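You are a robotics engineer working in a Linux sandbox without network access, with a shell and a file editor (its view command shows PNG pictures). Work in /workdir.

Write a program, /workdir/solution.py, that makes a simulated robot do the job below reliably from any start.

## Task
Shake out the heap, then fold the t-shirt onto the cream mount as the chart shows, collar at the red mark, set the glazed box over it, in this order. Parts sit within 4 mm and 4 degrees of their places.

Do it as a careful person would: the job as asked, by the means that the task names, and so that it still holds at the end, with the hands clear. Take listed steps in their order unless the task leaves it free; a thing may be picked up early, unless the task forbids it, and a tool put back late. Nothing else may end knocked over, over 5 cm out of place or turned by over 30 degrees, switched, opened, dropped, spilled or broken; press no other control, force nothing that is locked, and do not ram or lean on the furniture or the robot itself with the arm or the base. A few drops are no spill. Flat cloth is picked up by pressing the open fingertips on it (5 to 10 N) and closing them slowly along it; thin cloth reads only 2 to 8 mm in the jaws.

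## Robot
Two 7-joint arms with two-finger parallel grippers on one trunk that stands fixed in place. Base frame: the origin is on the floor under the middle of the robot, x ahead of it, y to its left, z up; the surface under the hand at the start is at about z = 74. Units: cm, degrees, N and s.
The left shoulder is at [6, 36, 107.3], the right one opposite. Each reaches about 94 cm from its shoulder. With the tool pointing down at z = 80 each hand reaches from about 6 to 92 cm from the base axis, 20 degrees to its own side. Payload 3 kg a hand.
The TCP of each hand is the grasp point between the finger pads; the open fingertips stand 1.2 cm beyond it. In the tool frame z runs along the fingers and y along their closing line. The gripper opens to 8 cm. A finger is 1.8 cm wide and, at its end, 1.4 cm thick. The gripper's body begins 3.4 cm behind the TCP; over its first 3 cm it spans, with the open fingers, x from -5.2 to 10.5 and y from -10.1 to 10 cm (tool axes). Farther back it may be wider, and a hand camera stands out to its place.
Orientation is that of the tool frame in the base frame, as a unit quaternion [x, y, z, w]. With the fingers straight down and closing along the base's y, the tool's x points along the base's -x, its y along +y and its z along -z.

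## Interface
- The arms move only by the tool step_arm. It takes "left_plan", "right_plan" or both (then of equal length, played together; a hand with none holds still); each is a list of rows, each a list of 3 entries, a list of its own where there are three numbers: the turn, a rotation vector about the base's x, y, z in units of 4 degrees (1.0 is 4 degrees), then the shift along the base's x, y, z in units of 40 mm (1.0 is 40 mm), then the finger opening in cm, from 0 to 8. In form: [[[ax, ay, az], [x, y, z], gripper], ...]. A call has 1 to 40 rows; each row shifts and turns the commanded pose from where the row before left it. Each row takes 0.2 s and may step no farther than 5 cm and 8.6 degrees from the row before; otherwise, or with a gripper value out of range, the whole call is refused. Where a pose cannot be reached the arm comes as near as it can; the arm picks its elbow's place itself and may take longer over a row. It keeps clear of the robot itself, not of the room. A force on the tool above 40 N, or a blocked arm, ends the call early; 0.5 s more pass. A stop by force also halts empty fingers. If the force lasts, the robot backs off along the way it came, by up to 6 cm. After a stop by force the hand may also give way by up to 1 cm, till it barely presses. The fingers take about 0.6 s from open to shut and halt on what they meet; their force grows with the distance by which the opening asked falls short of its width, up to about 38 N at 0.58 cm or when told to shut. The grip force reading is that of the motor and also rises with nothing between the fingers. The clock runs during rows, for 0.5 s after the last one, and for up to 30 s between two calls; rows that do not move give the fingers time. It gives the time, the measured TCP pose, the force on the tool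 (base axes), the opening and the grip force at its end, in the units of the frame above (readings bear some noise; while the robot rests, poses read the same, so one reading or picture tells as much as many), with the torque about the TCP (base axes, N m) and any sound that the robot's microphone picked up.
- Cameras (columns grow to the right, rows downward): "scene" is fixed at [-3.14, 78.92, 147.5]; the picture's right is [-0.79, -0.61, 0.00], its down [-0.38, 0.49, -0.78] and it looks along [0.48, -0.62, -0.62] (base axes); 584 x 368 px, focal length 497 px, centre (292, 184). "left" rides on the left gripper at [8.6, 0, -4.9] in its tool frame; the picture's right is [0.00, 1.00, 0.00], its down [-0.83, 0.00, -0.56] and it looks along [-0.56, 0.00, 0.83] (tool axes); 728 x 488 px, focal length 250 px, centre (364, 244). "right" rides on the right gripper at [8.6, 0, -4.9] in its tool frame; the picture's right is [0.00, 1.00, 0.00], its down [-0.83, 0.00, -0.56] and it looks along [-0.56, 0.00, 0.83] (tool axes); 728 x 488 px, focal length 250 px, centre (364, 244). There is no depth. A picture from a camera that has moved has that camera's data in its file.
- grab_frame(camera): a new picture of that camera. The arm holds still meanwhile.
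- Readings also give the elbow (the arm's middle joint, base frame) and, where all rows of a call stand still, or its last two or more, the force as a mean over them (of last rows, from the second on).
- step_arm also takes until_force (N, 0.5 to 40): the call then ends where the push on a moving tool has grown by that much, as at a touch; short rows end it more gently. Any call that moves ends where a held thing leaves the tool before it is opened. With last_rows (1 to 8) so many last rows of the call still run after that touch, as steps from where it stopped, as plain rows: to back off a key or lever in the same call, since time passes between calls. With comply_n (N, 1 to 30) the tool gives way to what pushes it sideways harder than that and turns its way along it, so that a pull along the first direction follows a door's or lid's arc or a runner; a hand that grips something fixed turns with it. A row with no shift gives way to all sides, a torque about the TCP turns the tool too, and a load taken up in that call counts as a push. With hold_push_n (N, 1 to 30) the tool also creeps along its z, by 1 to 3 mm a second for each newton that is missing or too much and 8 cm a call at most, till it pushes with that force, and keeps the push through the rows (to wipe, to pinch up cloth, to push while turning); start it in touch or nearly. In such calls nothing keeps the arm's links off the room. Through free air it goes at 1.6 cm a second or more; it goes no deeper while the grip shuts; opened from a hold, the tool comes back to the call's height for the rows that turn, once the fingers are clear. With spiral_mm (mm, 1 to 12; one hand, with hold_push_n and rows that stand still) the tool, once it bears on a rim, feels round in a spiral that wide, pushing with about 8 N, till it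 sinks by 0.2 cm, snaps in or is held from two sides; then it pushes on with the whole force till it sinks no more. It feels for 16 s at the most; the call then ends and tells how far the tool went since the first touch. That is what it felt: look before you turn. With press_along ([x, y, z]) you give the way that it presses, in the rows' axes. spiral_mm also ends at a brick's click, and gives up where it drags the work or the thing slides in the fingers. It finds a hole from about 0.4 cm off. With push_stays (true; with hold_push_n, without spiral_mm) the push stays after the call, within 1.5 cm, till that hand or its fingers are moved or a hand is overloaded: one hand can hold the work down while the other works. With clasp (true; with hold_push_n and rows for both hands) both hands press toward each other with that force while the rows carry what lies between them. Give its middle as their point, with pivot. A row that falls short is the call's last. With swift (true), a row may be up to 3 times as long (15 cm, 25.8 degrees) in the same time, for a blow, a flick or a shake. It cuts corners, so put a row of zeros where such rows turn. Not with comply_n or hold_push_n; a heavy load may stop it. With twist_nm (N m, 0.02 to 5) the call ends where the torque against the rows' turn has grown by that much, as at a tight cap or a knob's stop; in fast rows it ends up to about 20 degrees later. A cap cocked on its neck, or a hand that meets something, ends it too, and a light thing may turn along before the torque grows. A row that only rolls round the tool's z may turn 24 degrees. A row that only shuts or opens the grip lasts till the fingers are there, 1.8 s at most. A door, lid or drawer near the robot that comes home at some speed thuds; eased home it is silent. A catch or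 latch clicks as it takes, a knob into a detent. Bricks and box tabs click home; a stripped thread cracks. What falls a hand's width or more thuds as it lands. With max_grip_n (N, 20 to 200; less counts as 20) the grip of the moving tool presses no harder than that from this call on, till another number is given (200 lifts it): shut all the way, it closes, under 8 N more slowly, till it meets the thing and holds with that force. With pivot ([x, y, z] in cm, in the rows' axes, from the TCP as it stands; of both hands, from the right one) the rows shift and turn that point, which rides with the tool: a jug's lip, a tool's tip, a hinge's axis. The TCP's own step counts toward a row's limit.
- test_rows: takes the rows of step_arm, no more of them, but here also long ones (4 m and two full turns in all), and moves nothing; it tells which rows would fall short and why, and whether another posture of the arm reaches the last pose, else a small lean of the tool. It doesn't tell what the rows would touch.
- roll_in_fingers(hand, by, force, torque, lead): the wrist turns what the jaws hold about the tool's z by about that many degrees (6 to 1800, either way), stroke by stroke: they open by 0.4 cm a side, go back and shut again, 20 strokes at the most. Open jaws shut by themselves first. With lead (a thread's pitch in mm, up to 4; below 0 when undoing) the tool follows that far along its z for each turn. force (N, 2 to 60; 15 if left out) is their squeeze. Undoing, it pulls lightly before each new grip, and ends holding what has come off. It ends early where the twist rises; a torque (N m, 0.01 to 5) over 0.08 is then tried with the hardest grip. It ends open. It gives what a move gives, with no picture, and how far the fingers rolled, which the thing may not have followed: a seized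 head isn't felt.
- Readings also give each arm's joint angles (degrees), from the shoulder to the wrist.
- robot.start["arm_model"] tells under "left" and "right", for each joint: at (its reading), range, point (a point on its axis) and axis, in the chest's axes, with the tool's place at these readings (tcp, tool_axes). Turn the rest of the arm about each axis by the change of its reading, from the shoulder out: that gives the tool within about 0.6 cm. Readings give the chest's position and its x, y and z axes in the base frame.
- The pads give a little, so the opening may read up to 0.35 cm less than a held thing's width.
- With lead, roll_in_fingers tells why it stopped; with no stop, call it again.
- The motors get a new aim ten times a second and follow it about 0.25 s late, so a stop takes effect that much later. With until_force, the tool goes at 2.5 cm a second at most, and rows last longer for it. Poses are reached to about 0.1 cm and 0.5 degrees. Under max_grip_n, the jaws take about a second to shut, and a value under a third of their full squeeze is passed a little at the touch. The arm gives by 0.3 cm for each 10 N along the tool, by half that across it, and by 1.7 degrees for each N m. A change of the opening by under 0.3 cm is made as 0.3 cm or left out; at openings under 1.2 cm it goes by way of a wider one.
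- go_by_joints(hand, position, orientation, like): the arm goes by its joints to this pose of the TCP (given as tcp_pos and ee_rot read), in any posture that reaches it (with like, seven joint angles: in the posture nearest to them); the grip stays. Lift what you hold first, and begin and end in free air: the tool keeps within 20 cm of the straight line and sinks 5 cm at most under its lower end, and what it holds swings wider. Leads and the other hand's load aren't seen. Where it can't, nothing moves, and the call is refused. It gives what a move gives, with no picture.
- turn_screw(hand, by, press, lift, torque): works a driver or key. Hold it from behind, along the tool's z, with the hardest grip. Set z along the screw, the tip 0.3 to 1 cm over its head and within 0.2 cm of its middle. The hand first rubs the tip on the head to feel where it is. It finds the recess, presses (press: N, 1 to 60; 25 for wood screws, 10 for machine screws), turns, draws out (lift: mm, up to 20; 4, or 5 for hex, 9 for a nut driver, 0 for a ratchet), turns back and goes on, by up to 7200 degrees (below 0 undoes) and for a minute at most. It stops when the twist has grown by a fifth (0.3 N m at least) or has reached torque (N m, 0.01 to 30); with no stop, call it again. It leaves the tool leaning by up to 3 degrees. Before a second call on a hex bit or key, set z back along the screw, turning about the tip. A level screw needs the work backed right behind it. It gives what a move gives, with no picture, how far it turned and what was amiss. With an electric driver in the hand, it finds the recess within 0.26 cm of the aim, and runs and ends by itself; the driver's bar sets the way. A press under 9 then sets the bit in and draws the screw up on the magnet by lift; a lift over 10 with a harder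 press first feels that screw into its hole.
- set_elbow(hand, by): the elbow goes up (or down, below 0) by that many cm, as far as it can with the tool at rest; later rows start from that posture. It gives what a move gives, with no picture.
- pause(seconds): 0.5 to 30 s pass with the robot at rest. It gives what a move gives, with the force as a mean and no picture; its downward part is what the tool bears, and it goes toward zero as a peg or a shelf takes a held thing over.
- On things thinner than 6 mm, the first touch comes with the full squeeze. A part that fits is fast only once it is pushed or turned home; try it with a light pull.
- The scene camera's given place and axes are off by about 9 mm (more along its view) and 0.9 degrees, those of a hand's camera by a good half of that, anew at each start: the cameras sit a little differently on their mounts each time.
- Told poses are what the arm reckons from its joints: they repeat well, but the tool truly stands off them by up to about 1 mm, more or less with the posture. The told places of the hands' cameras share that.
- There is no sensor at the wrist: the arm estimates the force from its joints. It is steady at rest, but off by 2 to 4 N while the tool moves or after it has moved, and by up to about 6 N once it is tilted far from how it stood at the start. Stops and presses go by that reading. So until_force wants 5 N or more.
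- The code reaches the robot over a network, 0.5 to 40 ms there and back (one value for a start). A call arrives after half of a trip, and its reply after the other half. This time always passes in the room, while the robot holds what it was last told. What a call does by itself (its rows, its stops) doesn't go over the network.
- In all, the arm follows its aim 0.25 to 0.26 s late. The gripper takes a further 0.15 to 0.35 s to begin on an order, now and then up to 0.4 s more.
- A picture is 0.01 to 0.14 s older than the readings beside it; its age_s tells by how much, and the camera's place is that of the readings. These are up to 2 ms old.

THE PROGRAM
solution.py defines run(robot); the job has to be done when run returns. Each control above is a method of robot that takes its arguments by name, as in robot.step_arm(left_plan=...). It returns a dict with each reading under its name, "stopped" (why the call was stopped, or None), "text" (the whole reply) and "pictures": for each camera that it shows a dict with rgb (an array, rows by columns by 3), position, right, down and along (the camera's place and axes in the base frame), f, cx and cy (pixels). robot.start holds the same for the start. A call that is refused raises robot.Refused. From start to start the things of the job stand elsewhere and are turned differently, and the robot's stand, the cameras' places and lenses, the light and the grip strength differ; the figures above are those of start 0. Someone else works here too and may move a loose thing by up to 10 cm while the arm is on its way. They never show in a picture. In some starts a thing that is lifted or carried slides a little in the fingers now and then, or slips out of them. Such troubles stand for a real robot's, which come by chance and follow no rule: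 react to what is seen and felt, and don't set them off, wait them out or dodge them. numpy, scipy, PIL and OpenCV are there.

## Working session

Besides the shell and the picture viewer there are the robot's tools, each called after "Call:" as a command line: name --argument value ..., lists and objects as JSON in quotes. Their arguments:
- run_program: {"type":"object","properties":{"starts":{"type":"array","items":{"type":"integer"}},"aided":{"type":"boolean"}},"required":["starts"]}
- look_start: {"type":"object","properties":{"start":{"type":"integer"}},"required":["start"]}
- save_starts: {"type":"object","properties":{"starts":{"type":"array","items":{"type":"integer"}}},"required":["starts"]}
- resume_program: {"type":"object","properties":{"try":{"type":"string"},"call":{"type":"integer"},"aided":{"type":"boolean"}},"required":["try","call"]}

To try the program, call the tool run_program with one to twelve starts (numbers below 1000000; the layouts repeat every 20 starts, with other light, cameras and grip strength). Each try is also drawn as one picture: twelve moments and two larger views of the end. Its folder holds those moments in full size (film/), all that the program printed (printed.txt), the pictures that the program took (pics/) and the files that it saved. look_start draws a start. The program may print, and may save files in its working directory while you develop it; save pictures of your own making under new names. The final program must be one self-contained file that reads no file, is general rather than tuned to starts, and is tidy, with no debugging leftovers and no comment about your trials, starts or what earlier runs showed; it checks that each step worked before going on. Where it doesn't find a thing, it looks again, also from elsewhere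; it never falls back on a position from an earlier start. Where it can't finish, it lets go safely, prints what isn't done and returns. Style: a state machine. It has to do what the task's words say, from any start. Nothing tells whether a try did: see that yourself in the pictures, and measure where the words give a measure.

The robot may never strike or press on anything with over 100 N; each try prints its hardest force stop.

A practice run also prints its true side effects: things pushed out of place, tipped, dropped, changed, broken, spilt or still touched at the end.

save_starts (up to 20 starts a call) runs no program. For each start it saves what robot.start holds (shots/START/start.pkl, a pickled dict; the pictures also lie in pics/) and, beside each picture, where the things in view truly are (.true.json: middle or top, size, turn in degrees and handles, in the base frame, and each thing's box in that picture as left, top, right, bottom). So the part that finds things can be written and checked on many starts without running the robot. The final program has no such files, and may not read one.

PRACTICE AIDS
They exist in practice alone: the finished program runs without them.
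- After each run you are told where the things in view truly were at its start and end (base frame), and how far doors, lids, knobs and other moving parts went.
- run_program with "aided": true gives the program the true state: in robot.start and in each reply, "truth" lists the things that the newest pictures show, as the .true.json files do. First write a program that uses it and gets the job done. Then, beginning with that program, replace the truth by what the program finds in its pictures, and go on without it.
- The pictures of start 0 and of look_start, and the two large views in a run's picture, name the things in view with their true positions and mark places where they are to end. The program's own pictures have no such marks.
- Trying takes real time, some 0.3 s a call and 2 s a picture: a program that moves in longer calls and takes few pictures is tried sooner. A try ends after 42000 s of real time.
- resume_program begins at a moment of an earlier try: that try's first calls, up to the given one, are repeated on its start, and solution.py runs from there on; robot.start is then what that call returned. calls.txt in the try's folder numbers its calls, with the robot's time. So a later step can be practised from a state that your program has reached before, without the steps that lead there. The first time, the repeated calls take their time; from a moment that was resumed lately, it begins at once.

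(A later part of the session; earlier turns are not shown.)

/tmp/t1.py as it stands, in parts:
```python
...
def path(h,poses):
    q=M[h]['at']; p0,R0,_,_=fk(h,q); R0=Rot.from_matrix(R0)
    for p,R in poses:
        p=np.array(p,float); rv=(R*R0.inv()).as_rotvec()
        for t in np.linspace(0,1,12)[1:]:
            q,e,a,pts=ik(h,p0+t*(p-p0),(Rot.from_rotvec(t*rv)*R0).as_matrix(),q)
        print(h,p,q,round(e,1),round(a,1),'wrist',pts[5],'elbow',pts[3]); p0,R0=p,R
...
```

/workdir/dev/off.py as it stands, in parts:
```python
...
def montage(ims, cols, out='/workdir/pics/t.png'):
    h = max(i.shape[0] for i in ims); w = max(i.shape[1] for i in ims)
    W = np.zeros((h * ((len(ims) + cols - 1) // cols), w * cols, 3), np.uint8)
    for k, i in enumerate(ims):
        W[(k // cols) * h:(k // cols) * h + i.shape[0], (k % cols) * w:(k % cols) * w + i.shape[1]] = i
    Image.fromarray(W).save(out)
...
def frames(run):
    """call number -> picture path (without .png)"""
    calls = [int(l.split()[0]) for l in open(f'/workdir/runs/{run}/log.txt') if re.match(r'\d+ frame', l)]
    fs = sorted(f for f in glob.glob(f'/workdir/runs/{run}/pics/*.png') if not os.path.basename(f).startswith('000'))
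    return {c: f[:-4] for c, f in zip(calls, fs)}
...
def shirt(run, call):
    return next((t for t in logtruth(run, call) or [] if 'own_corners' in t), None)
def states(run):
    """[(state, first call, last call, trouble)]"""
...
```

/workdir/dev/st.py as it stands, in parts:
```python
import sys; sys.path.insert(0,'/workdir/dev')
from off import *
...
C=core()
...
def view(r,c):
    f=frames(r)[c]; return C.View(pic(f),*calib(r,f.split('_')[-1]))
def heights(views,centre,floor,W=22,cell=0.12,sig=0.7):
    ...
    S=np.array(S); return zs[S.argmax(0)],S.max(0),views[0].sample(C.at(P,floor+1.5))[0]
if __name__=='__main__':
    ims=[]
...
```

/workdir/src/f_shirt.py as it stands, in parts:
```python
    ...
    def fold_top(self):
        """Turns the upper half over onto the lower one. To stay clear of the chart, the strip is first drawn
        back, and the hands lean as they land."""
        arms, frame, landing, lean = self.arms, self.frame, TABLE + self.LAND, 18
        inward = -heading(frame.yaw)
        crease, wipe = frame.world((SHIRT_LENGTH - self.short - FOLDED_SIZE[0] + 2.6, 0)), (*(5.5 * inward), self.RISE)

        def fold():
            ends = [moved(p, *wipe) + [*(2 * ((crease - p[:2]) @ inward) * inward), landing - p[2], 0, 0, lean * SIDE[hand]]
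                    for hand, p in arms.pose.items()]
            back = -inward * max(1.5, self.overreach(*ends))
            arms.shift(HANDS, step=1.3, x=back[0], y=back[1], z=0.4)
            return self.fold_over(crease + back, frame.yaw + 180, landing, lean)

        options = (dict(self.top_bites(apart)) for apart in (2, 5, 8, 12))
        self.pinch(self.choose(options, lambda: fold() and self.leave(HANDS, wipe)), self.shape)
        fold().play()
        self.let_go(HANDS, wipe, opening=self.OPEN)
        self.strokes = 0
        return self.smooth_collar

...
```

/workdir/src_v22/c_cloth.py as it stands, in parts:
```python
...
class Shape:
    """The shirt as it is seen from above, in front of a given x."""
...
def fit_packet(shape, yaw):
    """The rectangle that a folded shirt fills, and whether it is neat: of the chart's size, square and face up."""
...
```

Call:
run_program --starts '[644,666,689,711,732,754,777,798,807,830,848,873]' --aided true

```text
start 644: the program ran to its end; ended at 803 s after 376 calls; force stops 0; side effects: none; picture: runs/022_start644/film.png
truly, at the start (base frame, cm): baby t-shirt middle [45.0, 25.0, 77.1], its own corners (two of the hem, then the upper outer ends) [[41.8, 22.7, 74.1], [40.0, 29.7, 74.1], [41.1, 31.1, 74.1], [51.4, 20.1, 74.1]], the middle of its top edge [45.3, 29.2, 77.8], 21% lying open; glazed box middle [43.8, -4.2, 77.5], turned 78.0 degrees; cream mount middle [44.0, 58.5, 75.0], turned -90.0 degrees; box frame back middle [44.0, 58.5, 74.4], turned -90.0 degrees; folding chart middle [71.5, 23.9, 87.3], turned -87.0 degrees; card tray middle [70.2, 64.9, 76.7], turned 91.0 degrees
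truly, at the end (base frame, cm): baby t-shirt middle [44.0, 58.3, 76.7], its own corners (two of the hem, then the upper outer ends) [[50.4, 62.5, 76.3], [49.4, 55.7, 76.8], [47.8, 56.5, 75.9], [45.5, 54.2, 77.1]], the middle of its top edge [52.6, 57.3, 75.7], 29% lying open; glazed box middle [44.2, 58.5, 78.4], turned 90.0 degrees; cream mount middle [44.1, 58.7, 75.0], turned -90.0 degrees; box frame back middle [44.1, 58.6, 74.4], turned -90.0 degrees; card tray middle [70.2, 64.9, 76.7], turned 91.0 degrees; folding chart middle [71.5, 23.9, 87.3], turned -87.0 degrees
4 -0.3 y179 -0.5 [0.9, 0.4, 0.3] [-17.0, 18.6]
t=219.2 w=4394   fit1 #104 st0 59.5 -0.8 y177 -0.4 [0.9, 0.4, 0.4] [-18.0, 7.5]
g 0.25 0.3 t=253.4 w=4919   fit2 #122 st0 59.8 0.4 y179 -0.8 [0.5, 0.8, 0.3] [-8.7, 8.3]
g 0.39 0.32 g 0.37 0.32 fold_top t=297.8 w=5769   pk #142 A271 st9 (50.1 0.5 y1.1 s15.8x17.2) True true [5.2, -58.1] 78.6
t=300.2 w=5776   ch #146 3.4 true top 78.6 neck 76.8
t=305.9 w=5835   pk #149 A273 st10 (50.2 0.5 y1.7 s16.0x17.2) True true [5.3, -58.1] 77.4
t=308.3 w=5844   ch #153 2.4 true top 77.4 neck 74.6
t=309.7 w=5849   pk #155 A273 st10 (50.1 0.5 y0.0 s15.8x17.4) False true [5.3, -58.1] 77.4
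carry_shirt t=310.7 w=5853   fit0 #157 st10 57.5 5.2 y211 17.7 [2.2, 3.7, 3.1] [-0.8, 5.9]
sh sp sp lay_by_hem t=460.1 w=7941   fit0 #207 st14 58.2 0.6 y181 0.3 [0.6, 0.6, 0.4] [-17.2, 16.0]
turn_over t=509.8 w=8332   fit0 #223 st0 56.0 -3.4 y178 0.1 [0.4, 0.8, 0.2] [-20.3, 19.0]
t=510.9 w=8336   fit0 #225 st0 56.1 -3.4 y178 -0.0 [0.3, 0.9, 0.2] [-20.6, 19.1]
t=546.6 w=8576   fit1 #240 st0 56.3 -2.0 y180 -0.3 [0.3, 0.4, 0.5] [-7.3, 17.9]
t=562 w=8617 #250 TROUBLE fold_sides: stopped in row 1 (right hand): the arm was blocked (arm near the robot's body); the commanded pose is now the measured one
t=579.2 w=8651   fit1 #256 st0 56.3 -1.9 y180 -0.2 [0.3, 0.4, 0.5] [-7.4, 17.9]
t=592 w=8678 #264 TROUBLE fold_sides: stopped in row 1 (right hand): the arm was blocked (arm near the robot's body); the commanded pose is now the measured one
t=607.3 w=8714   fit1 #270 st0 56.3 -2.0 y180 -0.3 [0.4, 0.4, 0.5] [-7.4, 17.9]
g 0.23 0.32 t=632.9 w=8925   fit2 #285 st0 56.7 -2.9 y180 -0.6 [0.4, 0.5, 0.5] [-7.7, 7.8]
slide_strip t=651.8 w=9072   fit2 #292 st0 60.9 -2.8 y180 -0.2 [0.4, 0.5, 0.4] [-7.6, 7.8]
g 0.46 0.53 g 0.44 0.44 fold_top t=689.2 w=9430   pk #311 A267 st13 (50.1 -1.8 y-1.8 s16.9x16.3) True true [5.3, -60.7] 77.4
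t=691.9 w=9440   ch #315 3.2 true top 77.4 neck 74.5
t=698.9 w=9471   pk #318 A266 st14 (50.0 -1.9 y-1.7 s16.6x16.1) True true [5.4, -60.7] 77.3
t=701.3 w=9479   ch #322 2.8 true top 77.3 neck 74.6
t=702.8 w=9483   pk #324 A266 st14 (50.0 -1.8 y-1.7 s16.6x16.2) True true [5.4, -60.7] 77.3
g 0.69 g 0.67 carry_shirt t=735.4 w=9824   pk #341 A262 st14 (44.0 58.2 y-3.8 s16.7x15.7) True true [-0.6, -0.6] 79.0
t=743.1 w=9940   pk #346 A262 st14 (44.4 58.4 y-2.2 s16.8x16.0) True true [-0.2, -0.4] 78.7
set_box t=803.2 w=10223   rim (44.3 58.6 y-0.4 s24.8x21.8) [81.9, 81.92, 81.86, 81.88]
Done: the folded shirt lies on the mount, under the box.

start 666: the program ran to its end; ended at 472 s after 228 calls; force stops 0; side effects: none; picture: runs/022_start666/film.png
truly, at the start (base frame, cm): baby t-shirt middle [45.1, 24.0, 77.2], its own corners (two of the hem, then the upper outer ends) [[40.2, 20.8, 74.2], [44.3, 21.6, 74.2], [53.1, 18.6, 74.5], [41.9, 32.7, 74.1]], the middle of its top edge [53.4, 28.6, 75.0], 24% lying open; glazed box middle [42.6, -6.3, 77.5], turned 58.0 degrees; cream mount middle [44.0, 58.5, 75.0], turned -90.0 degrees; box frame back middle [44.0, 58.5, 74.4], turned -90.0 degrees; folding chart middle [72.5, 24.9, 87.3], turned -90.0 degrees
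truly, at the end (base frame, cm): baby t-shirt middle [43.5, 59.0, 76.7], its own corners (two of the hem, then the upper outer ends) [[49.1, 62.8, 76.3], [48.5, 53.8, 76.8], [45.0, 64.3, 77.3], [46.6, 58.5, 76.0]], the middle of its top edge [52.5, 59.9, 75.7], 30% lying open; glazed box middle [44.0, 58.5, 78.4], turned 90.0 degrees; cream mount middle [44.0, 58.6, 75.0], turned -90.0 degrees; box frame back middle [43.9, 58.5, 74.4], turned -90.0 degrees; card tray middle [69.7, 63.6, 76.7], turned 90.0 degrees; folding chart middle [72.5, 24.9, 87.3], turned -90.0 degrees
sh sp sp lay_by_hem t=178.4 w=3190   fit0 #79 st14 58.6 -0.3 y176 -0.1 [0.4, 0.6, 0.2] [-18.2, 19.9]
turn_over t=218.3 w=3950   fit0 #95 st0 56.0 -5.2 y173 -0.0 [0.4, 0.7, 0.4] [-19.9, 20.5]
t=219.3 w=3955   fit0 #97 st0 56.0 -5.3 y173 -0.1 [0.4, 0.8, 0.4] [-20.0, 20.5]
t=255.4 w=4715   fit1 #115 st0 56.1 -5.9 y174 -0.2 [0.5, 0.4, 0.5] [-20.0, 7.6]
g 0.26 0.23 t=293.2 w=5380   fit2 #133 st0 56.8 -2.2 y174 -0.2 [0.3, 0.4, 0.2] [-7.4, 7.4]
slide_strip t=315.0 w=5643   fit2 #141 st0 60.2 -2.5 y174 -0.0 [0.3, 0.4, 0.3] [-7.4, 7.4]
g 0.29 0.29 g 0.29 0.26 fold_top t=343.6 w=6106   pk #158 A223 st11 (51.5 -1.6 y-10.3 s16.0x14.9) True true [7.2, -59.4] 79.4
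t=346.3 w=6115   ch #162 4.4 true top 79.4 neck 77.5
t=351.7 w=6190   pk #165 A251 st13 (52.4 -1.6 y-9.2 s17.9x14.8) True true [7.6, -59.5] 77.6
t=354.2 w=6200   ch #169 2.8 true top 77.6 neck 74.2
t=355.6 w=6205   pk #171 A251 st13 (52.4 -1.6 y-9.2 s17.9x14.9) True true [7.6, -59.5] 77.6
g 0.75 g 0.73 carry_shirt t=393.7 w=7037   pk #188 A254 st14 (44.4 58.2 y3.2 s17.5x15.4) True true [-0.6, 0.2] 79.5
t=401.7 w=7213   pk #193 A259 st15 (44.3 58.4 y3.2 s17.3x15.8) True true [-0.5, 0.4] 79.0
t=409.8 w=7400   pk #198 A259 st15 (44.3 58.4 y2.2 s17.2x15.9) True true [-0.5, 0.5] 79.0
set_box t=471.6 w=7663   rim (44.1 58.5 y-0.5 s24.8x21.8) [81.87, 81.93, 81.87, 81.93]
Done: the folded shirt lies on the mount, under the box.

start 689: the program ran to its end; ended at 532 s after 261 calls; force stops 1, the hardest at 56 N; side effects: none; picture: runs/022_start689/film.png
truly, at the start (base frame, cm): baby t-shirt middle [50.1, 29.0, 77.2], its own corners (two of the hem, then the upper outer ends) [[45.2, 25.8, 74.2], [49.3, 26.6, 74.2], [58.1, 23.6, 74.5], [46.9, 37.7, 74.1]], the middle of its top edge [58.4, 33.6, 75.0], 24% lying open; glazed box middle [48.0, -4.5, 77.5], turned -14.0 degrees; cream mount middle [49.0, 63.5, 75.0], turned -90.0 degrees; folding chart middle [74.9, 23.9, 87.3], turned -92.0 degrees; box frame back middle [49.0, 63.5, 74.4], turned -90.0 degrees
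truly, at the end (base frame, cm): baby t-shirt middle [48.7, 63.1, 76.7], its own corners (two of the hem, then the upper outer ends) [[55.4, 72.0, 75.7], [54.3, 58.5, 76.7], [52.9, 64.1, 76.1], [49.6, 59.7, 77.4]], the middle of its top edge [57.6, 63.4, 75.7], 30% lying open; glazed box middle [49.1, 63.3, 78.4], turned -90.0 degrees; cream mount middle [49.1, 63.4, 75.0], turned -90.0 degrees; box frame back middle [49.0, 63.3, 74.4], turned -90.0 degrees; card tray middle [78.5, 64.8, 76.7], turned 93.0 degrees; folding chart middle [74.9, 23.9, 87.3], turned -92.0 degrees
sh sp sp lay_by_hem t=181.2 w=2996   fit0 #86 st13 62.9 0.1 y178 0.3 [0.5, 0.7, 0.2] [-19.9, 15.7]
turn_over t=226.6 w=3920   fit0 #102 st0 61.4 -5.7 y175 0.0 [0.4, 0.5, 0.5] [-20.8, 19.8]
t=227.6 w=3924   fit0 #104 st0 61.5 -5.7 y175 -0.2 [0.4, 0.6, 0.5] [-20.7, 19.9]
t=262.1 w=4550   fit1 #120 st0 61.3 -5.8 y176 0.3 [0.6, 1.2, 0.6] [-7.8, 19.3]
g 0.26 0.23 t=297.9 w=5133   fit2 #138 st0 61.6 -6.8 y176 0.2 [0.7, 0.6, 0.7] [-8.1, 8.1]
slide_strip t=317.3 w=5330   fit2 #146 st0 63.6 -6.8 y176 0.4 [0.7, 0.7, 0.5] [-8.2, 8.2]
g 0.49 0.75 g 0.43 0.41 fold_top t=351.2 w=6091   pk #163 A275 st13 (54.5 -5.3 y3.4 s16.5x17.2) True true [5.0, -69.2] 77.4
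t=353.6 w=6101   ch #167 2.4 true top 77.4 neck 74.2
t=355.1 w=6106   pk #169 A275 st13 (54.5 -5.3 y3.2 s16.5x17.2) True true [5.0, -69.2] 77.4
g 0.64 g 0.46 carry_shirt t=395.6 w=7003   pk #187 A265 st13 (48.9 63.1 y-0.7 s16.3x16.3) True true [-0.7, -0.6] 79.1
t=403.4 w=7161   pk #192 A265 st13 (49.3 63.5 y-1.4 s16.4x16.6) True true [-0.4, -0.3] 79.2
t=472 w=7605 #214 TROUBLE set_box: stopped in row 40 (left hand): the force on the tool passed its limit at 56 N (the readings are from after the stop); the commanded pose is now the measured one
t=479.9 w=7627   rim (46.1 36.6 y-0.2 s24.8x21.8) [81.04, 81.02, 80.96, 80.94]
t=487 w=7644 #230 TROUBLE set_box: the box is no longer where it was seen
t=493.9 w=7660   rim (41.3 30.2 y0.6 s24.8x21.8) [81.11, 81.18, 81.01, 81.08]
set_box t=531.5 w=7849   rim (49.1 63.3 y0.2 s24.8x21.8) [82.07, 82.06, 81.92, 81.91]
Done: the folded shirt lies on the mount, under the box.

start 711: the program ran to its end; ended at 595 s after 276 calls; force stops 0; side effects: none; picture: runs/022_start711/film.png
truly, at the start (base frame, cm): baby t-shirt middle [45.1, 30.0, 77.1], its own corners (two of the hem, then the upper outer ends) [[48.2, 32.3, 74.1], [50.0, 25.3, 74.1], [48.9, 23.9, 74.1], [38.6, 34.9, 74.1]], the middle of its top edge [44.7, 25.8, 77.8], 21% lying open; glazed box middle [47.6, -3.9, 77.5], turned 178.0 degrees; cream mount middle [44.0, 63.5, 75.0], turned -90.0 degrees; box frame back middle [44.0, 63.5, 74.4], turned -90.0 degrees; folding chart middle [73.1, 28.3, 87.3], turned -90.0 degrees
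truly, at the end (base frame, cm): baby t-shirt middle [43.4, 63.5, 76.8], its own corners (two of the hem, then the upper outer ends) [[48.8, 65.9, 76.3], [49.2, 60.1, 77.1], [44.1, 67.9, 77.2], [46.5, 61.2, 76.1]], the middle of its top edge [52.5, 63.2, 75.8], 29% lying open; glazed box middle [44.0, 63.7, 78.4], turned 90.0 degrees; cream mount middle [44.0, 63.6, 75.0], turned -90.0 degrees; box frame back middle [44.0, 63.5, 74.4], turned -90.0 degrees; card tray middle [72.7, 70.8, 76.7], turned 84.0 degrees; folding chart middle [73.1, 28.3, 87.3], turned -90.0 degrees
sh sp sp sp sh sp lay_by_hem t=271.1 w=5727   fit0 #122 st14 57.3 -0.4 y180 0.3 [0.6, 0.9, 0.0] [-18.1, 16.9]
turn_over t=317.9 w=6256   fit0 #138 st0 56.1 -4.3 y175 0.2 [0.6, 0.9, 0.2] [-18.6, 19.5]
t=318.9 w=6260   fit0 #140 st0 56.2 -4.4 y174 0.1 [0.6, 0.9, 0.2] [-18.5, 19.8]
t=359.7 w=6826   fit1 #158 st0 56.5 -4.3 y173 -0.7 [0.4, 0.4, 0.3] [-17.6, 7.3]
g 0.55 0.24 t=403.0 w=7381   fit2 #176 st0 56.9 -1.9 y179 -0.6 [0.4, 0.3, 0.3] [-7.8, 7.5]
slide_strip t=425.5 w=7533   fit2 #184 st0 59.7 -1.9 y180 -0.3 [0.4, 0.3, 0.3] [-7.7, 7.6]
g 0.36 0.78 g 0.36 0.34 fold_top t=460.1 w=7925   pk #201 A250 st14 (49.9 -1.0 y-12.0 s17.1x15.2) True true [5.1, -64.2] 77.7
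t=462.5 w=7933   ch #205 3.6 true top 77.7 neck 74.3
t=467.9 w=7969   pk #208 A251 st14 (49.9 -1.0 y-12.2 s17.1x15.2) True true [5.1, -64.2] 77.3
t=470.3 w=7977   ch #212 2.9 true top 77.3 neck 74.4
t=471.7 w=7981   pk #214 A251 st14 (49.9 -1.0 y-11.8 s17.1x15.2) True true [5.1, -64.2] 77.3
g 0.71 g 0.39 carry_shirt t=509.8 w=8410   pk #231 A257 st15 (44.5 62.6 y1.4 s17.2x15.5) True true [-0.5, -0.6] 79.6
t=517.6 w=8515   pk #236 A255 st14 (44.5 62.9 y-0.0 s16.9x15.9) True true [-0.6, -0.2] 79.2
t=526.0 w=8618   pk #241 A255 st14 (44.3 63.0 y-1.5 s16.7x15.9) True true [-0.6, -0.1] 79.2
t=534.5 w=8715   pk #246 A253 st13 (44.4 63.2 y-1.3 s16.7x16.1) True true [-0.6, 0.0] 79.3
set_box t=595.0 w=9013   rim (44.1 63.7 y-0.4 s24.8x21.8) [81.81, 81.91, 81.74, 81.84]
Done: the folded shirt lies on the mount, under the box.

start 732: the program ran to its end; ended at 417 s after 194 calls; force stops 0; side effects: none; picture: runs/022_start732/film.png
truly, at the start (base frame, cm): baby t-shirt middle [50.0, 25.1, 77.1], its own corners (two of the hem, then the upper outer ends) [[53.2, 27.3, 74.1], [55.0, 20.4, 74.1], [53.9, 18.9, 74.1], [43.6, 29.9, 74.1]], the middle of its top edge [49.7, 20.8, 77.8], 21% lying open; glazed box middle [48.2, -10.9, 77.5], turned 93.0 degrees; cream mount middle [49.0, 58.5, 75.0], turned -90.0 degrees; box frame back middle [49.0, 58.5, 74.4], turned -90.0 degrees
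truly, at the end (base frame, cm): baby t-shirt middle [45.3, -8.1, 75.7], its own corners (two of the hem, then the upper outer ends) [[51.1, -8.4, 74.5], [45.1, 5.4, 74.9], [40.4, 2.6, 74.1], [50.4, -8.4, 77.0]], the middle of its top edge [47.1, -8.3, 74.2], 28% lying open; glazed box middle [76.6, -19.7, 77.5], turned 180.0 degrees; cream mount middle [49.0, 58.5, 75.0], turned -90.0 degrees; box frame back middle [49.0, 58.5, 74.4], turned -90.0 degrees; folding chart middle [76.2, 19.3, 87.3], turned -87.0 degrees; card tray middle [77.1, 58.7, 76.7], turned 87.0 degrees
sh sp sh sp sp lay_by_hem t=238.6 w=5089   fit0 #100 st0 63.2 -1.2 y177 0.3 [0.7, 0.6, 0.2] [-17.7, 16.9]
t=239.7 w=5093   fit0 #102 st0 63.3 -1.2 y177 0.1 [0.6, 0.7, 0.2] [-17.8, 16.8]
t=276.6 w=5573   fit1 #118 st0 64.4 4.8 y181 -0.2 [0.5, 0.4, 0.2] [-8.1, 20.1]
g 0.23 0.29 t=309.9 w=5932   fit2 #136 st0 64.5 0.1 y173 -0.4 [0.4, 0.5, 0.4] [-8.4, 7.7]
g 0.38 0.86 g 0.38 0.42 fold_top t=356.7 w=6730   pk #156 A252 st14 (55.8 1.6 y-9.8 s16.2x16.2) True true [6.4, -57.0] 79.4
t=359.2 w=6738   ch #160 4.6 true top 79.4 neck 77.0
t=364.6 w=6801   pk #163 A258 st14 (58.3 1.4 y-22.2 s16.3x16.9) True true [8.8, -57.0] 77.9
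t=366.9 w=6810   ch #167 3.6 true top 77.9 neck 74.6
t=372.1 w=6867   pk #170 A256 st14 (58.5 0.5 y-26.8 s16.3x16.6) True true [9.3, -58.0] 77.8
t=374.5 w=6875   ch #174 3.2 true top 77.8 neck 74.5
t=379.7 w=6930   pk #177 A250 st14 (59.0 -2.4 y-29.3 s16.3x16.3) True true [9.9, -60.8] 77.8
t=382.2 w=6939   ch #181 3.2 true top 77.8 neck 74.5
t=383.6 w=6943   fit0 #183 st15 67.1 0.7 y201 18.3 [2.3, 3.8, 3.9] [-3.0, 2.0]
sh t=416.9 w=7459 out of time

start 754: the program ran to its end; ended at 632 s after 289 calls; force stops 0; side effects: none; picture: runs/022_start754/film.png
truly, at the start (base frame, cm): baby t-shirt middle [49.9, 30.0, 77.1], its own corners (two of the hem, then the upper outer ends) [[46.8, 27.7, 74.1], [45.0, 34.7, 74.1], [46.0, 36.2, 74.1], [56.4, 25.1, 74.1]], the middle of its top edge [50.3, 34.3, 77.8], 21% lying open; glazed box middle [50.3, 1.8, 77.5], turned -4.0 degrees; cream mount middle [49.0, 63.5, 75.0], turned -90.0 degrees; box frame back middle [49.0, 63.5, 74.4], turned -90.0 degrees
truly, at the end (base frame, cm): baby t-shirt middle [48.4, 63.7, 76.7], its own corners (two of the hem, then the upper outer ends) [[54.5, 68.1, 76.4], [53.2, 60.1, 76.5], [49.5, 65.8, 76.3], [51.5, 60.1, 76.9]], the middle of its top edge [57.8, 63.7, 75.9], 30% lying open; glazed box middle [49.1, 63.6, 78.4], turned -90.0 degrees; cream mount middle [49.1, 63.6, 75.0], turned -90.0 degrees; box frame back middle [49.0, 63.6, 74.4], turned -90.0 degrees; folding chart middle [75.3, 31.3, 87.3], turned -93.0 degrees; card tray middle [76.5, 72.1, 76.7], turned 89.0 degrees
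sh sp sh sp sp lay_by_hem t=253.3 w=5675   fit0 #108 st13 60.3 0.2 y180 2.6 [0.5, 0.3, 0.3] [-18.4, 15.8]
sp lay_by_hem t=335.2 w=6750   fit0 #136 st13 62.3 0.1 y180 0.2 [0.4, 0.5, 0.3] [-17.6, 20.2]
turn_over t=370.8 w=7045   fit0 #152 st0 60.9 -4.7 y175 -0.4 [0.5, 0.8, 0.2] [-20.6, 19.3]
t=371.9 w=7048   fit0 #154 st0 61.0 -4.7 y175 -0.5 [0.4, 0.9, 0.2] [-20.6, 19.5]
t=401.7 w=7340   fit1 #170 st0 61.3 -4.0 y175 -0.6 [0.6, 0.4, 0.3] [-7.7, 19.1]
g 0.31 0.34 t=439.7 w=7630   fit2 #188 st0 61.5 -4.1 y174 -0.8 [0.4, 0.6, 0.3] [-7.8, 7.9]
slide_strip t=460.4 w=7724   fit2 #196 st0 64.4 -4.5 y173 -0.3 [0.4, 0.6, 0.3] [-7.9, 8.0]
g 0.71 0.88 g 0.37 0.44 fold_top t=496.4 w=8148   pk #213 A230 st8 (53.9 -3.7 y7.8 s16.3x15.4) True true [4.3, -67.5] 79.9
t=499.6 w=8155   ch #217 5.4 true top 79.9 neck 79.1
t=505.9 w=8198   pk #220 A252 st11 (54.6 -3.6 y6.6 s17.2x15.3) True true [4.9, -67.5] 78.0
t=508.4 w=8205   ch #224 2.8 true top 78.0 neck 75.6
t=509.8 w=8208   pk #226 A252 st11 (54.6 -3.6 y7.4 s17.2x15.3) True true [4.9, -67.5] 78.0
g 0.58 g 0.54 carry_shirt t=547.5 w=8649   pk #243 A257 st15 (48.5 62.2 y-6.1 s17.2x15.4) True true [-1.4, -0.9] 79.3
t=555.6 w=8773   pk #248 A262 st14 (49.1 63.2 y-3.2 s17.1x15.6) True true [-0.7, 0.0] 78.9
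t=563.2 w=8889   pk #253 A262 st15 (49.2 63.2 y-2.4 s17.2x15.7) True true [-0.7, 0.0] 78.8
t=570.7 w=8999   pk #258 A262 st15 (49.1 63.3 y-2.6 s17.1x15.6) True true [-0.6, 0.1] 78.8
set_box t=632.4 w=9235   rim (49.1 63.6 y0.3 s24.8x21.8) [81.93, 81.88, 81.89, 81.84]
Done: the folded shirt lies on the mount, under the box.

start 777: the program ran to its end; ended at 366 s after 152 calls; force stops 0; side effects: none; picture: runs/022_start777/film.png
truly, at the start (base frame, cm): baby t-shirt middle [45.0, 25.1, 77.1], its own corners (two of the hem, then the upper outer ends) [[48.2, 27.3, 74.1], [50.0, 20.4, 74.1], [48.9, 18.9, 74.1], [38.6, 29.9, 74.1]], the middle of its top edge [44.7, 20.8, 77.8], 21% lying open; glazed box middle [40.1, 1.5, 77.5], turned -17.0 degrees; folding chart middle [69.1, 21.1, 87.3], turned -91.0 degrees; cream mount middle [44.0, 58.5, 75.0], turned -90.0 degrees; box frame back middle [44.0, 58.5, 74.4], turned -90.0 degrees
truly, at the end (base frame, cm): baby t-shirt middle [42.2, 0.9, 74.9], its own corners (two of the hem, then the upper outer ends) [[29.2, 1.6, 74.2], [42.5, -12.0, 74.2], [43.3, -17.2, 74.9], [39.1, 15.7, 75.5]], the middle of its top edge [37.2, -0.2, 76.9], 49% lying open; glazed box middle [71.5, -19.4, 77.5], turned 0.0 degrees; cream mount middle [44.0, 58.5, 75.0], turned -90.0 degrees; box frame back middle [44.0, 58.5, 74.4], turned -90.0 degrees; folding chart middle [69.1, 21.1, 87.3], turned -91.0 degrees; card tray middle [72.9, 62.0, 76.7], turned 86.0 degrees
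t=35 w=95 #29 TROUBLE park_box: the box is no longer where it was seen
sh sp sp sp sh sp sp sp sh t=366.3 w=7328 out of time

start 798: the program ran to its end; ended at 470 s after 232 calls; force stops 0; side effects: none; picture: runs/022_start798/film.png
truly, at the start (base frame, cm): baby t-shirt middle [50.1, 29.0, 77.2], its own corners (two of the hem, then the upper outer ends) [[45.2, 25.8, 74.2], [49.3, 26.6, 74.2], [58.1, 23.6, 74.5], [46.9, 37.8, 74.1]], the middle of its top edge [58.4, 33.6, 75.0], 24% lying open; glazed box middle [49.0, -3.8, 77.5], turned 32.0 degrees; cream mount middle [49.0, 63.5, 75.0], turned -90.0 degrees; box frame back middle [49.0, 63.5, 74.4], turned -90.0 degrees; folding chart middle [76.6, 31.1, 87.3], turned -89.0 degrees
truly, at the end (base frame, cm): baby t-shirt middle [48.4, 63.7, 76.7], its own corners (two of the hem, then the upper outer ends) [[56.1, 66.1, 76.4], [54.8, 59.7, 76.4], [49.8, 67.5, 77.5], [48.5, 69.0, 76.3]], the middle of its top edge [56.5, 65.0, 76.1], 27% lying open; glazed box middle [48.9, 63.3, 78.4], turned -90.0 degrees; cream mount middle [48.9, 63.5, 75.0], turned -90.0 degrees; box frame back middle [48.9, 63.5, 74.4], turned -90.0 degrees; card tray middle [76.3, 68.6, 76.7], turned 88.0 degrees; folding chart middle [76.6, 31.1, 87.3], turned -89.0 degrees
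sh sp sp lay_by_hem t=181.7 w=2658   fit0 #86 st14 62.1 -0.1 y180 0.3 [0.5, 0.6, 0.3] [-18.2, 15.4]
turn_over t=219.4 w=3366   fit0 #102 st0 61.0 -3.8 y174 -0.2 [0.3, 0.7, 0.2] [-19.4, 20.6]
t=220.5 w=3371   fit0 #104 st0 61.1 -3.9 y174 -0.5 [0.3, 0.8, 0.2] [-19.4, 20.7]
t=258.2 w=3985   fit1 #120 st0 61.4 -5.2 y174 -0.6 [0.4, 0.4, 0.4] [-19.9, 7.8]
g 0.34 0.31 t=292.4 w=4611   fit2 #138 st0 61.8 -2.3 y175 -0.7 [0.2, 0.5, 0.2] [-7.6, 7.7]
slide_strip t=314.1 w=4941   fit2 #146 st0 64.9 -2.3 y175 -0.4 [0.4, 0.5, 0.3] [-7.5, 7.6]
g 0.62 0.73 g 0.31 0.34 fold_top t=343.1 w=5607   pk #163 A241 st13 (51.9 -1.9 y-4.4 s16.3x15.2) True true [2.2, -64.7] 78.7
t=346.2 w=5618   ch #167 3.0 true top 78.7 neck 74.7
t=347.6 w=5622   pk #169 A241 st13 (51.8 -1.9 y-4.4 s16.3x15.1) True true [2.2, -64.7] 78.7
g 0.83 g 0.78 carry_shirt t=386.2 w=6460   pk #187 A244 st15 (48.7 62.8 y-3.9 s16.0x15.4) True true [-0.8, -0.1] 79.3
t=394.0 w=6685   pk #192 A243 st15 (48.9 63.0 y-4.2 s15.9x15.5) True true [-0.6, 0.1] 79.1
t=401.8 w=6882   pk #197 A243 st15 (49.0 63.2 y-4.2 s16.2x15.7) True true [-0.5, 0.2] 79.2
t=409.4 w=7045   pk #202 A244 st15 (49.0 63.2 y-4.1 s16.1x15.6) True true [-0.5, 0.2] 79.1
set_box t=469.7 w=7385   rim (48.8 63.3 y-0.2 s24.8x21.8) [81.88, 81.89, 81.91, 81.93]
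Done: the folded shirt lies on the mount, under the box.

start 807: the program ran to its end; ended at 514 s after 268 calls; force stops 0; side effects: none; picture: runs/022_start807/film.png
truly, at the start (base frame, cm): baby t-shirt middle [44.9, 26.0, 77.2], its own corners (two of the hem, then the upper outer ends) [[49.8, 29.3, 74.2], [45.7, 28.4, 74.2], [36.9, 31.5, 74.5], [48.1, 17.3, 74.1]], the middle of its top edge [36.6, 21.5, 75.0], 24% lying open; glazed box middle [42.6, -12.0, 77.5], turned 176.0 degrees; cream mount middle [44.0, 58.5, 75.0], turned -90.0 degrees; box frame back middle [44.0, 58.5, 74.4], turned -90.0 degrees; folding chart middle [66.0, 23.2, 87.3], turned -90.0 degrees
truly, at the end (base frame, cm): baby t-shirt middle [42.1, -10.6, 75.5], its own corners (two of the hem, then the upper outer ends) [[44.4, 1.5, 74.8], [45.2, 4.4, 74.3], [37.6, -19.4, 74.8], [35.1, -14.0, 74.1]], the middle of its top edge [35.2, -15.2, 75.8], 35% lying open; glazed box middle [71.1, -19.4, 77.5], turned -180.0 degrees; cream mount middle [44.0, 58.5, 75.0], turned -90.0 degrees; box frame back middle [44.0, 58.5, 74.4], turned -90.0 degrees; folding chart middle [66.0, 23.2, 87.3], turned -90.0 degrees
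sh sh sp sh sp lay_by_hem t=216.4 w=4397   fit0 #102 st15 53.7 0.2 y178 0.4 [0.6, 0.8, 0.3] [-18.9, 20.3]
t=234 w=4468 #114 TROUBLE turn_over: the hands can't get at the cloth
t=247.7 w=4521   fit0 #120 st15 53.8 0.2 y178 0.5 [0.8, 0.8, 0.2] [-18.8, 20.4]
turn_over t=278 w=5265 #143 TROUBLE sort_out: the shirt is not to be seen
t=291 w=5307 #155 TROUBLE sort_out: the shirt is not to be seen
t=306.4 w=5350   fit0 #161 st0 53.6 -4.1 y179 0.2 [0.2, 0.5, 0.3] [-19.8, 20.6]
t=307.4 w=5353   fit0 #163 st0 53.6 -4.0 y179 -0.0 [0.2, 0.6, 0.2] [-20.0, 20.6]
t=336.8 w=5758   fit1 #176 st0 53.9 -4.9 y181 -0.0 [0.0, 0.7, 0.4] [-20.6, 8.1]
g 0.24 0.24 t=380.2 w=6336   fit2 #194 st0 53.7 -0.7 y181 -0.1 [0.0, 0.6, 0.2] [-7.5, 7.5]
slide_strip t=397.5 w=6570   fit2 #201 st0 57.5 -0.4 y182 1.0 [0.5, 0.6, 0.7] [-7.4, 7.6]
slide_strip t=408.6 w=6726   fit2 #207 st0 57.7 -0.5 y182 1.9 [0.5, 0.6, 0.6] [-7.5, 7.7]
t=418 w=6768 #215 TROUBLE fold_top: the hands can't get at the cloth
t=431.6 w=6802   fit2 #221 st0 57.7 -0.5 y182 2.0 [0.5, 0.6, 0.6] [-7.5, 7.6]
t=438 w=6834 #228 TROUBLE fold_top: the hands can't get at the cloth
t=452.7 w=6872   fit2 #234 st0 57.7 -0.4 y182 2.0 [0.5, 0.6, 0.6] [-7.5, 7.6]
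t=461 w=6908 #241 TROUBLE fold_top: the hands can't get at the cloth
t=475.1 w=6945   fit2 #247 st0 57.7 -0.4 y182 2.0 [0.6, 0.6, 0.6] [-7.5, 7.6]
t=481 w=6978 #254 TROUBLE fold_top: the hands can't get at the cloth
sh t=513.8 w=7565 out of time

start 830: the program ran to its end; ended at 458 s after 220 calls; force stops 0; side effects: none; picture: runs/022_start830/film.png
truly, at the start (base frame, cm): baby t-shirt middle [44.9, 25.0, 77.1], its own corners (two of the hem, then the upper outer ends) [[41.8, 22.7, 74.1], [40.0, 29.7, 74.1], [41.0, 31.2, 74.1], [51.4, 20.1, 74.1]], the middle of its top edge [45.3, 29.3, 77.8], 21% lying open; glazed box middle [43.5, 1.8, 77.5], turned -12.0 degrees; cream mount middle [44.0, 58.5, 75.0], turned -90.0 degrees; box frame back middle [44.0, 58.5, 74.4], turned -90.0 degrees; folding chart middle [71.5, 23.4, 87.3], turned -94.0 degrees
truly, at the end (base frame, cm): baby t-shirt middle [40.5, -8.9, 75.5], its own corners (two of the hem, then the upper outer ends) [[48.7, -2.9, 74.2], [35.1, 5.1, 74.6], [41.5, 4.7, 74.4], [41.0, -8.4, 74.6]], the middle of its top edge [40.8, -10.4, 74.3], 32% lying open; glazed box middle [71.6, -19.5, 77.5], turned 0.0 degrees; cream mount middle [44.0, 58.5, 75.0], turned -90.0 degrees; box frame back middle [44.0, 58.5, 74.4], turned -90.0 degrees; folding chart middle [71.5, 23.4, 87.3], turned -94.0 degrees; card tray middle [70.6, 66.8, 76.7], turned 91.0 degrees
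t=23 w=62 #21 TROUBLE park_box: the box is no longer where it was seen
sh sp sp sp lay_by_hem t=223.3 w=3635   fit0 #105 st14 57.3 0.2 y178 0.2 [0.3, 0.6, 0.2] [-18.0, 17.8]
turn_over t=260.5 w=4379   fit0 #121 st0 56.7 -4.8 y174 0.5 [0.8, 0.7, 0.2] [-19.7, 19.4]
t=262.4 w=4386   fit0 #123 st0 56.9 -4.8 y174 0.3 [0.7, 0.7, 0.2] [-19.8, 19.4]
t=299.7 w=5212   fit1 #139 st0 57.1 -4.1 y175 0.0 [0.7, 0.5, 0.4] [-7.9, 18.9]
g 0.32 0.31 t=336.5 w=5581   fit2 #157 st0 57.2 -5.3 y174 -0.1 [0.5, 0.4, 0.4] [-7.8, 7.9]
slide_strip t=356.4 w=5753   fit2 #165 st0 59.8 -5.5 y174 -0.1 [0.5, 0.5, 0.3] [-7.9, 7.9]
g 0.38 0.43 g 0.36 0.41 fold_top t=394.6 w=6531   pk #182 A233 st14 (50.2 -3.7 y-5.1 s15.4x15.2) False true [6.1, -62.5] 79.4
t=397.3 w=6540   ch #186 5.0 true top 79.4 neck 77.9
t=403.1 w=6610   pk #189 A261 st13 (52.9 -4.6 y8.1 s16.9x15.7) True true [8.2, -63.4] 79.1
t=405.4 w=6618   ch #193 4.6 true top 79.1 neck 75.1
t=410.6 w=6678   pk #196 A261 st14 (53.0 -4.5 y8.4 s16.9x15.6) True true [8.3, -63.3] 79.1
t=413.8 w=6688   ch #200 4.8 true top 79.1 neck 74.9
t=418.5 w=6731   pk #203 A264 st14 (53.7 -3.6 y7.8 s17.0x15.5) False true [9.0, -62.5] 79.4
t=421.8 w=6743   ch #207 5.2 true top 79.4 neck 75.8
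t=423.3 w=6748   fit0 #209 st14 59.5 -9.6 y136 18.6 [2.4, 4.1, 3.5] [-1.9, 3.6]
sh t=458.4 w=7290 out of time

start 848: the program ran to its end; ended at 454 s after 226 calls; force stops 0; side effects: none; picture: runs/022_start848/film.png
truly, at the start (base frame, cm): baby t-shirt middle [55.1, 35.0, 77.1], its own corners (two of the hem, then the upper outer ends) [[58.2, 37.3, 74.1], [60.0, 30.3, 74.1], [58.9, 28.9, 74.1], [48.6, 39.9, 74.1]], the middle of its top edge [54.7, 30.8, 77.8], 21% lying open; glazed box middle [52.3, 9.5, 77.5], turned -157.0 degrees; cream mount middle [54.0, 68.5, 75.0], turned -90.0 degrees; box frame back middle [54.0, 68.5, 74.4], turned -90.0 degrees
truly, at the end (base frame, cm): baby t-shirt middle [62.1, 1.7, 75.3], its own corners (two of the hem, then the upper outer ends) [[68.4, 6.5, 75.3], [68.6, -0.6, 75.2], [60.8, -4.5, 75.0], [65.2, 0.0, 74.5]], the middle of its top edge [70.4, 3.5, 74.2], 29% lying open; glazed box middle [81.5, -10.0, 77.5], turned 180.0 degrees; folding chart middle [82.7, 35.8, 87.3], turned -91.0 degrees; cream mount middle [54.0, 68.5, 75.0], turned -90.0 degrees; box frame back middle [54.0, 68.5, 74.4], turned -90.0 degrees
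sh sp sh sp lay_by_hem t=192.9 w=3715   fit0 #96 st14 65.8 0.5 y179 2.3 [0.4, 0.9, 0.2] [-18.2, 20.2]
turn_over t=233.6 w=4650   fit0 #115 st0 65.7 -4.4 y173 3.3 [0.4, 1.0, 0.3] [-18.8, 20.3]
sp lay_by_hem t=310.8 w=5906   fit0 #143 st0 67.6 0.5 y181 0.1 [0.5, 0.7, 0.2] [-18.1, 18.2]
t=312.5 w=5911   fit0 #145 st0 67.6 0.5 y181 -0.1 [0.5, 0.9, 0.2] [-18.2, 18.4]
t=349.7 w=6303   fit1 #161 st0 68.3 1.2 y180 -0.5 [0.5, 0.5, 0.3] [-19.4, 7.9]
g 0.27 0.24 t=387.1 w=6701   fit2 #179 st0 68.4 2.3 y186 -0.5 [0.4, 0.8, 0.3] [-8.4, 8.3]
g 0.9 0.34 g 0.41 0.34 fold_top t=428.6 w=7278   pk #199 A267 st11 (61.8 1.6 y6.1 s16.8x16.4) True true [6.9, -67.1] 78.4
t=430.7 w=7286   ch #203 3.2 true top 78.4 neck 74.4
t=435.9 w=7346   pk #206 A268 st11 (61.8 1.6 y6.0 s16.7x16.4) True true [7.0, -67.0] 77.8
t=438.2 w=7355   ch #210 3.4 true top 77.8 neck 74.2
t=443.5 w=7408   pk #213 A268 st11 (61.9 1.6 y6.1 s16.8x16.5) True true [7.1, -67.0] 77.7
t=445.7 w=7417   ch #217 3.4 true top 77.7 neck 74.2
t=450.6 w=7461   pk #220 A264 st11 (62.7 1.7 y10.9 s16.5x16.5) True true [8.1, -66.8] 77.7
t=452.6 w=7470   ch #224 3.8 true top 77.7 neck 74.2
t=454.0 w=7474   fit0 #226 st12 69.3 -3.8 y138 17.9 [2.5, 3.5, 3.6] [-2.5, 3.9]
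t=454.0 w=7474 out of time

start 873: the program ran to its end; ended at 380 s after 185 calls; force stops 0; side effects: none; picture: runs/022_start873/film.png
truly, at the start (base frame, cm): baby t-shirt middle [54.9, 26.0, 77.2], its own corners (two of the hem, then the upper outer ends) [[59.8, 29.3, 74.2], [55.7, 28.4, 74.2], [46.9, 31.5, 74.5], [58.1, 17.3, 74.1]], the middle of its top edge [46.6, 21.5, 75.0], 24% lying open; glazed box middle [53.2, -1.1, 77.5], turned 67.0 degrees; cream mount middle [54.0, 58.5, 75.0], turned -90.0 degrees; box frame back middle [54.0, 58.5, 74.4], turned -90.0 degrees; folding chart middle [81.9, 22.3, 87.3], turned -86.0 degrees
truly, at the end (base frame, cm): baby t-shirt middle [53.6, 58.8, 76.7], its own corners (two of the hem, then the upper outer ends) [[60.5, 61.7, 76.5], [59.7, 56.0, 76.2], [56.5, 60.8, 77.3], [54.9, 62.9, 76.4]], the middle of its top edge [62.5, 59.1, 75.7], 28% lying open; glazed box middle [54.0, 58.6, 78.4], turned 90.0 degrees; cream mount middle [54.0, 58.6, 75.0], turned -90.0 degrees; box frame back middle [53.9, 58.6, 74.4], turned -90.0 degrees; card tray middle [81.8, 59.4, 76.7], turned 89.0 degrees; folding chart middle [81.9, 22.3, 87.3], turned -86.0 degrees
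sh sp lay_by_hem t=139.0 w=2359   fit0 #65 st0 67.8 -0.7 y179 0.1 [0.7, 0.9, 0.2] [-16.7, 19.7]
t=140.0 w=2364   fit0 #67 st0 67.9 -0.6 y180 -0.0 [0.7, 0.9, 0.0] [-17.0, 19.8]
t=174.9 w=2984   fit1 #83 st0 68.6 -2.2 y178 -0.4 [0.6, 0.4, 0.5] [-17.8, 7.6]
g 0.34 0.32 t=209.1 w=3629   fit2 #101 st0 68.9 -2.4 y179 -0.3 [0.4, 0.5, 0.5] [-7.7, 7.9]
g 0.86 0.67 g 0.71 0.53 fold_top t=258.6 w=5215   pk #121 A252 st13 (61.1 -1.8 y-4.0 s16.9x15.2) True true [6.4, -60.0] 77.4
t=261.0 w=5223   ch #125 2.8 true top 77.4 neck 74.2
t=262.5 w=5226   pk #127 A252 st13 (61.1 -1.7 y-4.5 s16.8x15.2) True true [6.4, -60.0] 77.4
g 0.86 g 0.73 carry_shirt t=300.9 w=6080   pk #144 A255 st14 (54.3 58.1 y0.9 s16.8x15.4) True true [-0.5, -0.3] 79.2
t=308.6 w=6287   pk #149 A254 st14 (54.2 58.3 y1.6 s16.7x15.4) True true [-0.5, -0.1] 79.0
t=316.4 w=6486   pk #154 A254 st14 (54.3 58.6 y0.6 s16.6x15.6) True true [-0.3, 0.2] 79.0
set_box t=379.9 w=6812   rim (54.1 58.6 y-0.4 s24.8x21.8) [81.96, 81.88, 81.99, 81.91]
Done: the folded shirt lies on the mount, under the box.
```

```bash
cd /workdir; cat > dev/ch.py <<'E'
"""ch.py RUN: packets with relief at each collar check"""
import sys; sys.path.insert(0,'/workdir/dev')
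from st import *
import pickle
def items(run):
    for d in sorted(glob.glob(f'/workdir/runs/{run}_start*')):
        r=os.path.basename(d); F=frames(r)
        for s in states(r):
            if s[0]=='smooth_collar':
                cs=[c for c in F if s[1]<=c<=s[2]]
                if len(cs)>=3: yield r,cs[-3:]
if __name__=='__main__':
    ims=[]; sel=sys.argv[2:]
    for r,cs in items(sys.argv[1]):
        if sel and r[-3:] not in sel: continue
        t=shirt(r,cs[0]); sh=C.Shape(view(r,cs[0]),75.5,t['centre'][0]+13); pk,_=C.fit_packet(sh,0)
        h,q,col=heights([view(r,c) for c in cs[:0:-1]],pk.centre,74,sig=0.6)
        col=np.ascontiguousarray((col*1.15).clip(0,255).astype(np.uint8)); cv2.putText(col,f'{r[-3:]} #{cs[2]} {t["top_z"]} n{t["neck"][2]}',(2,178),0,0.38,(255,255,255))
        ims+=[col,cv2.applyColorMap((h*36).astype(np.uint8),cv2.COLORMAP_JET)[...,::-1]]
    montage(ims,8)
E
python3 dev/ch.py 022
```

```text
(no output)
```

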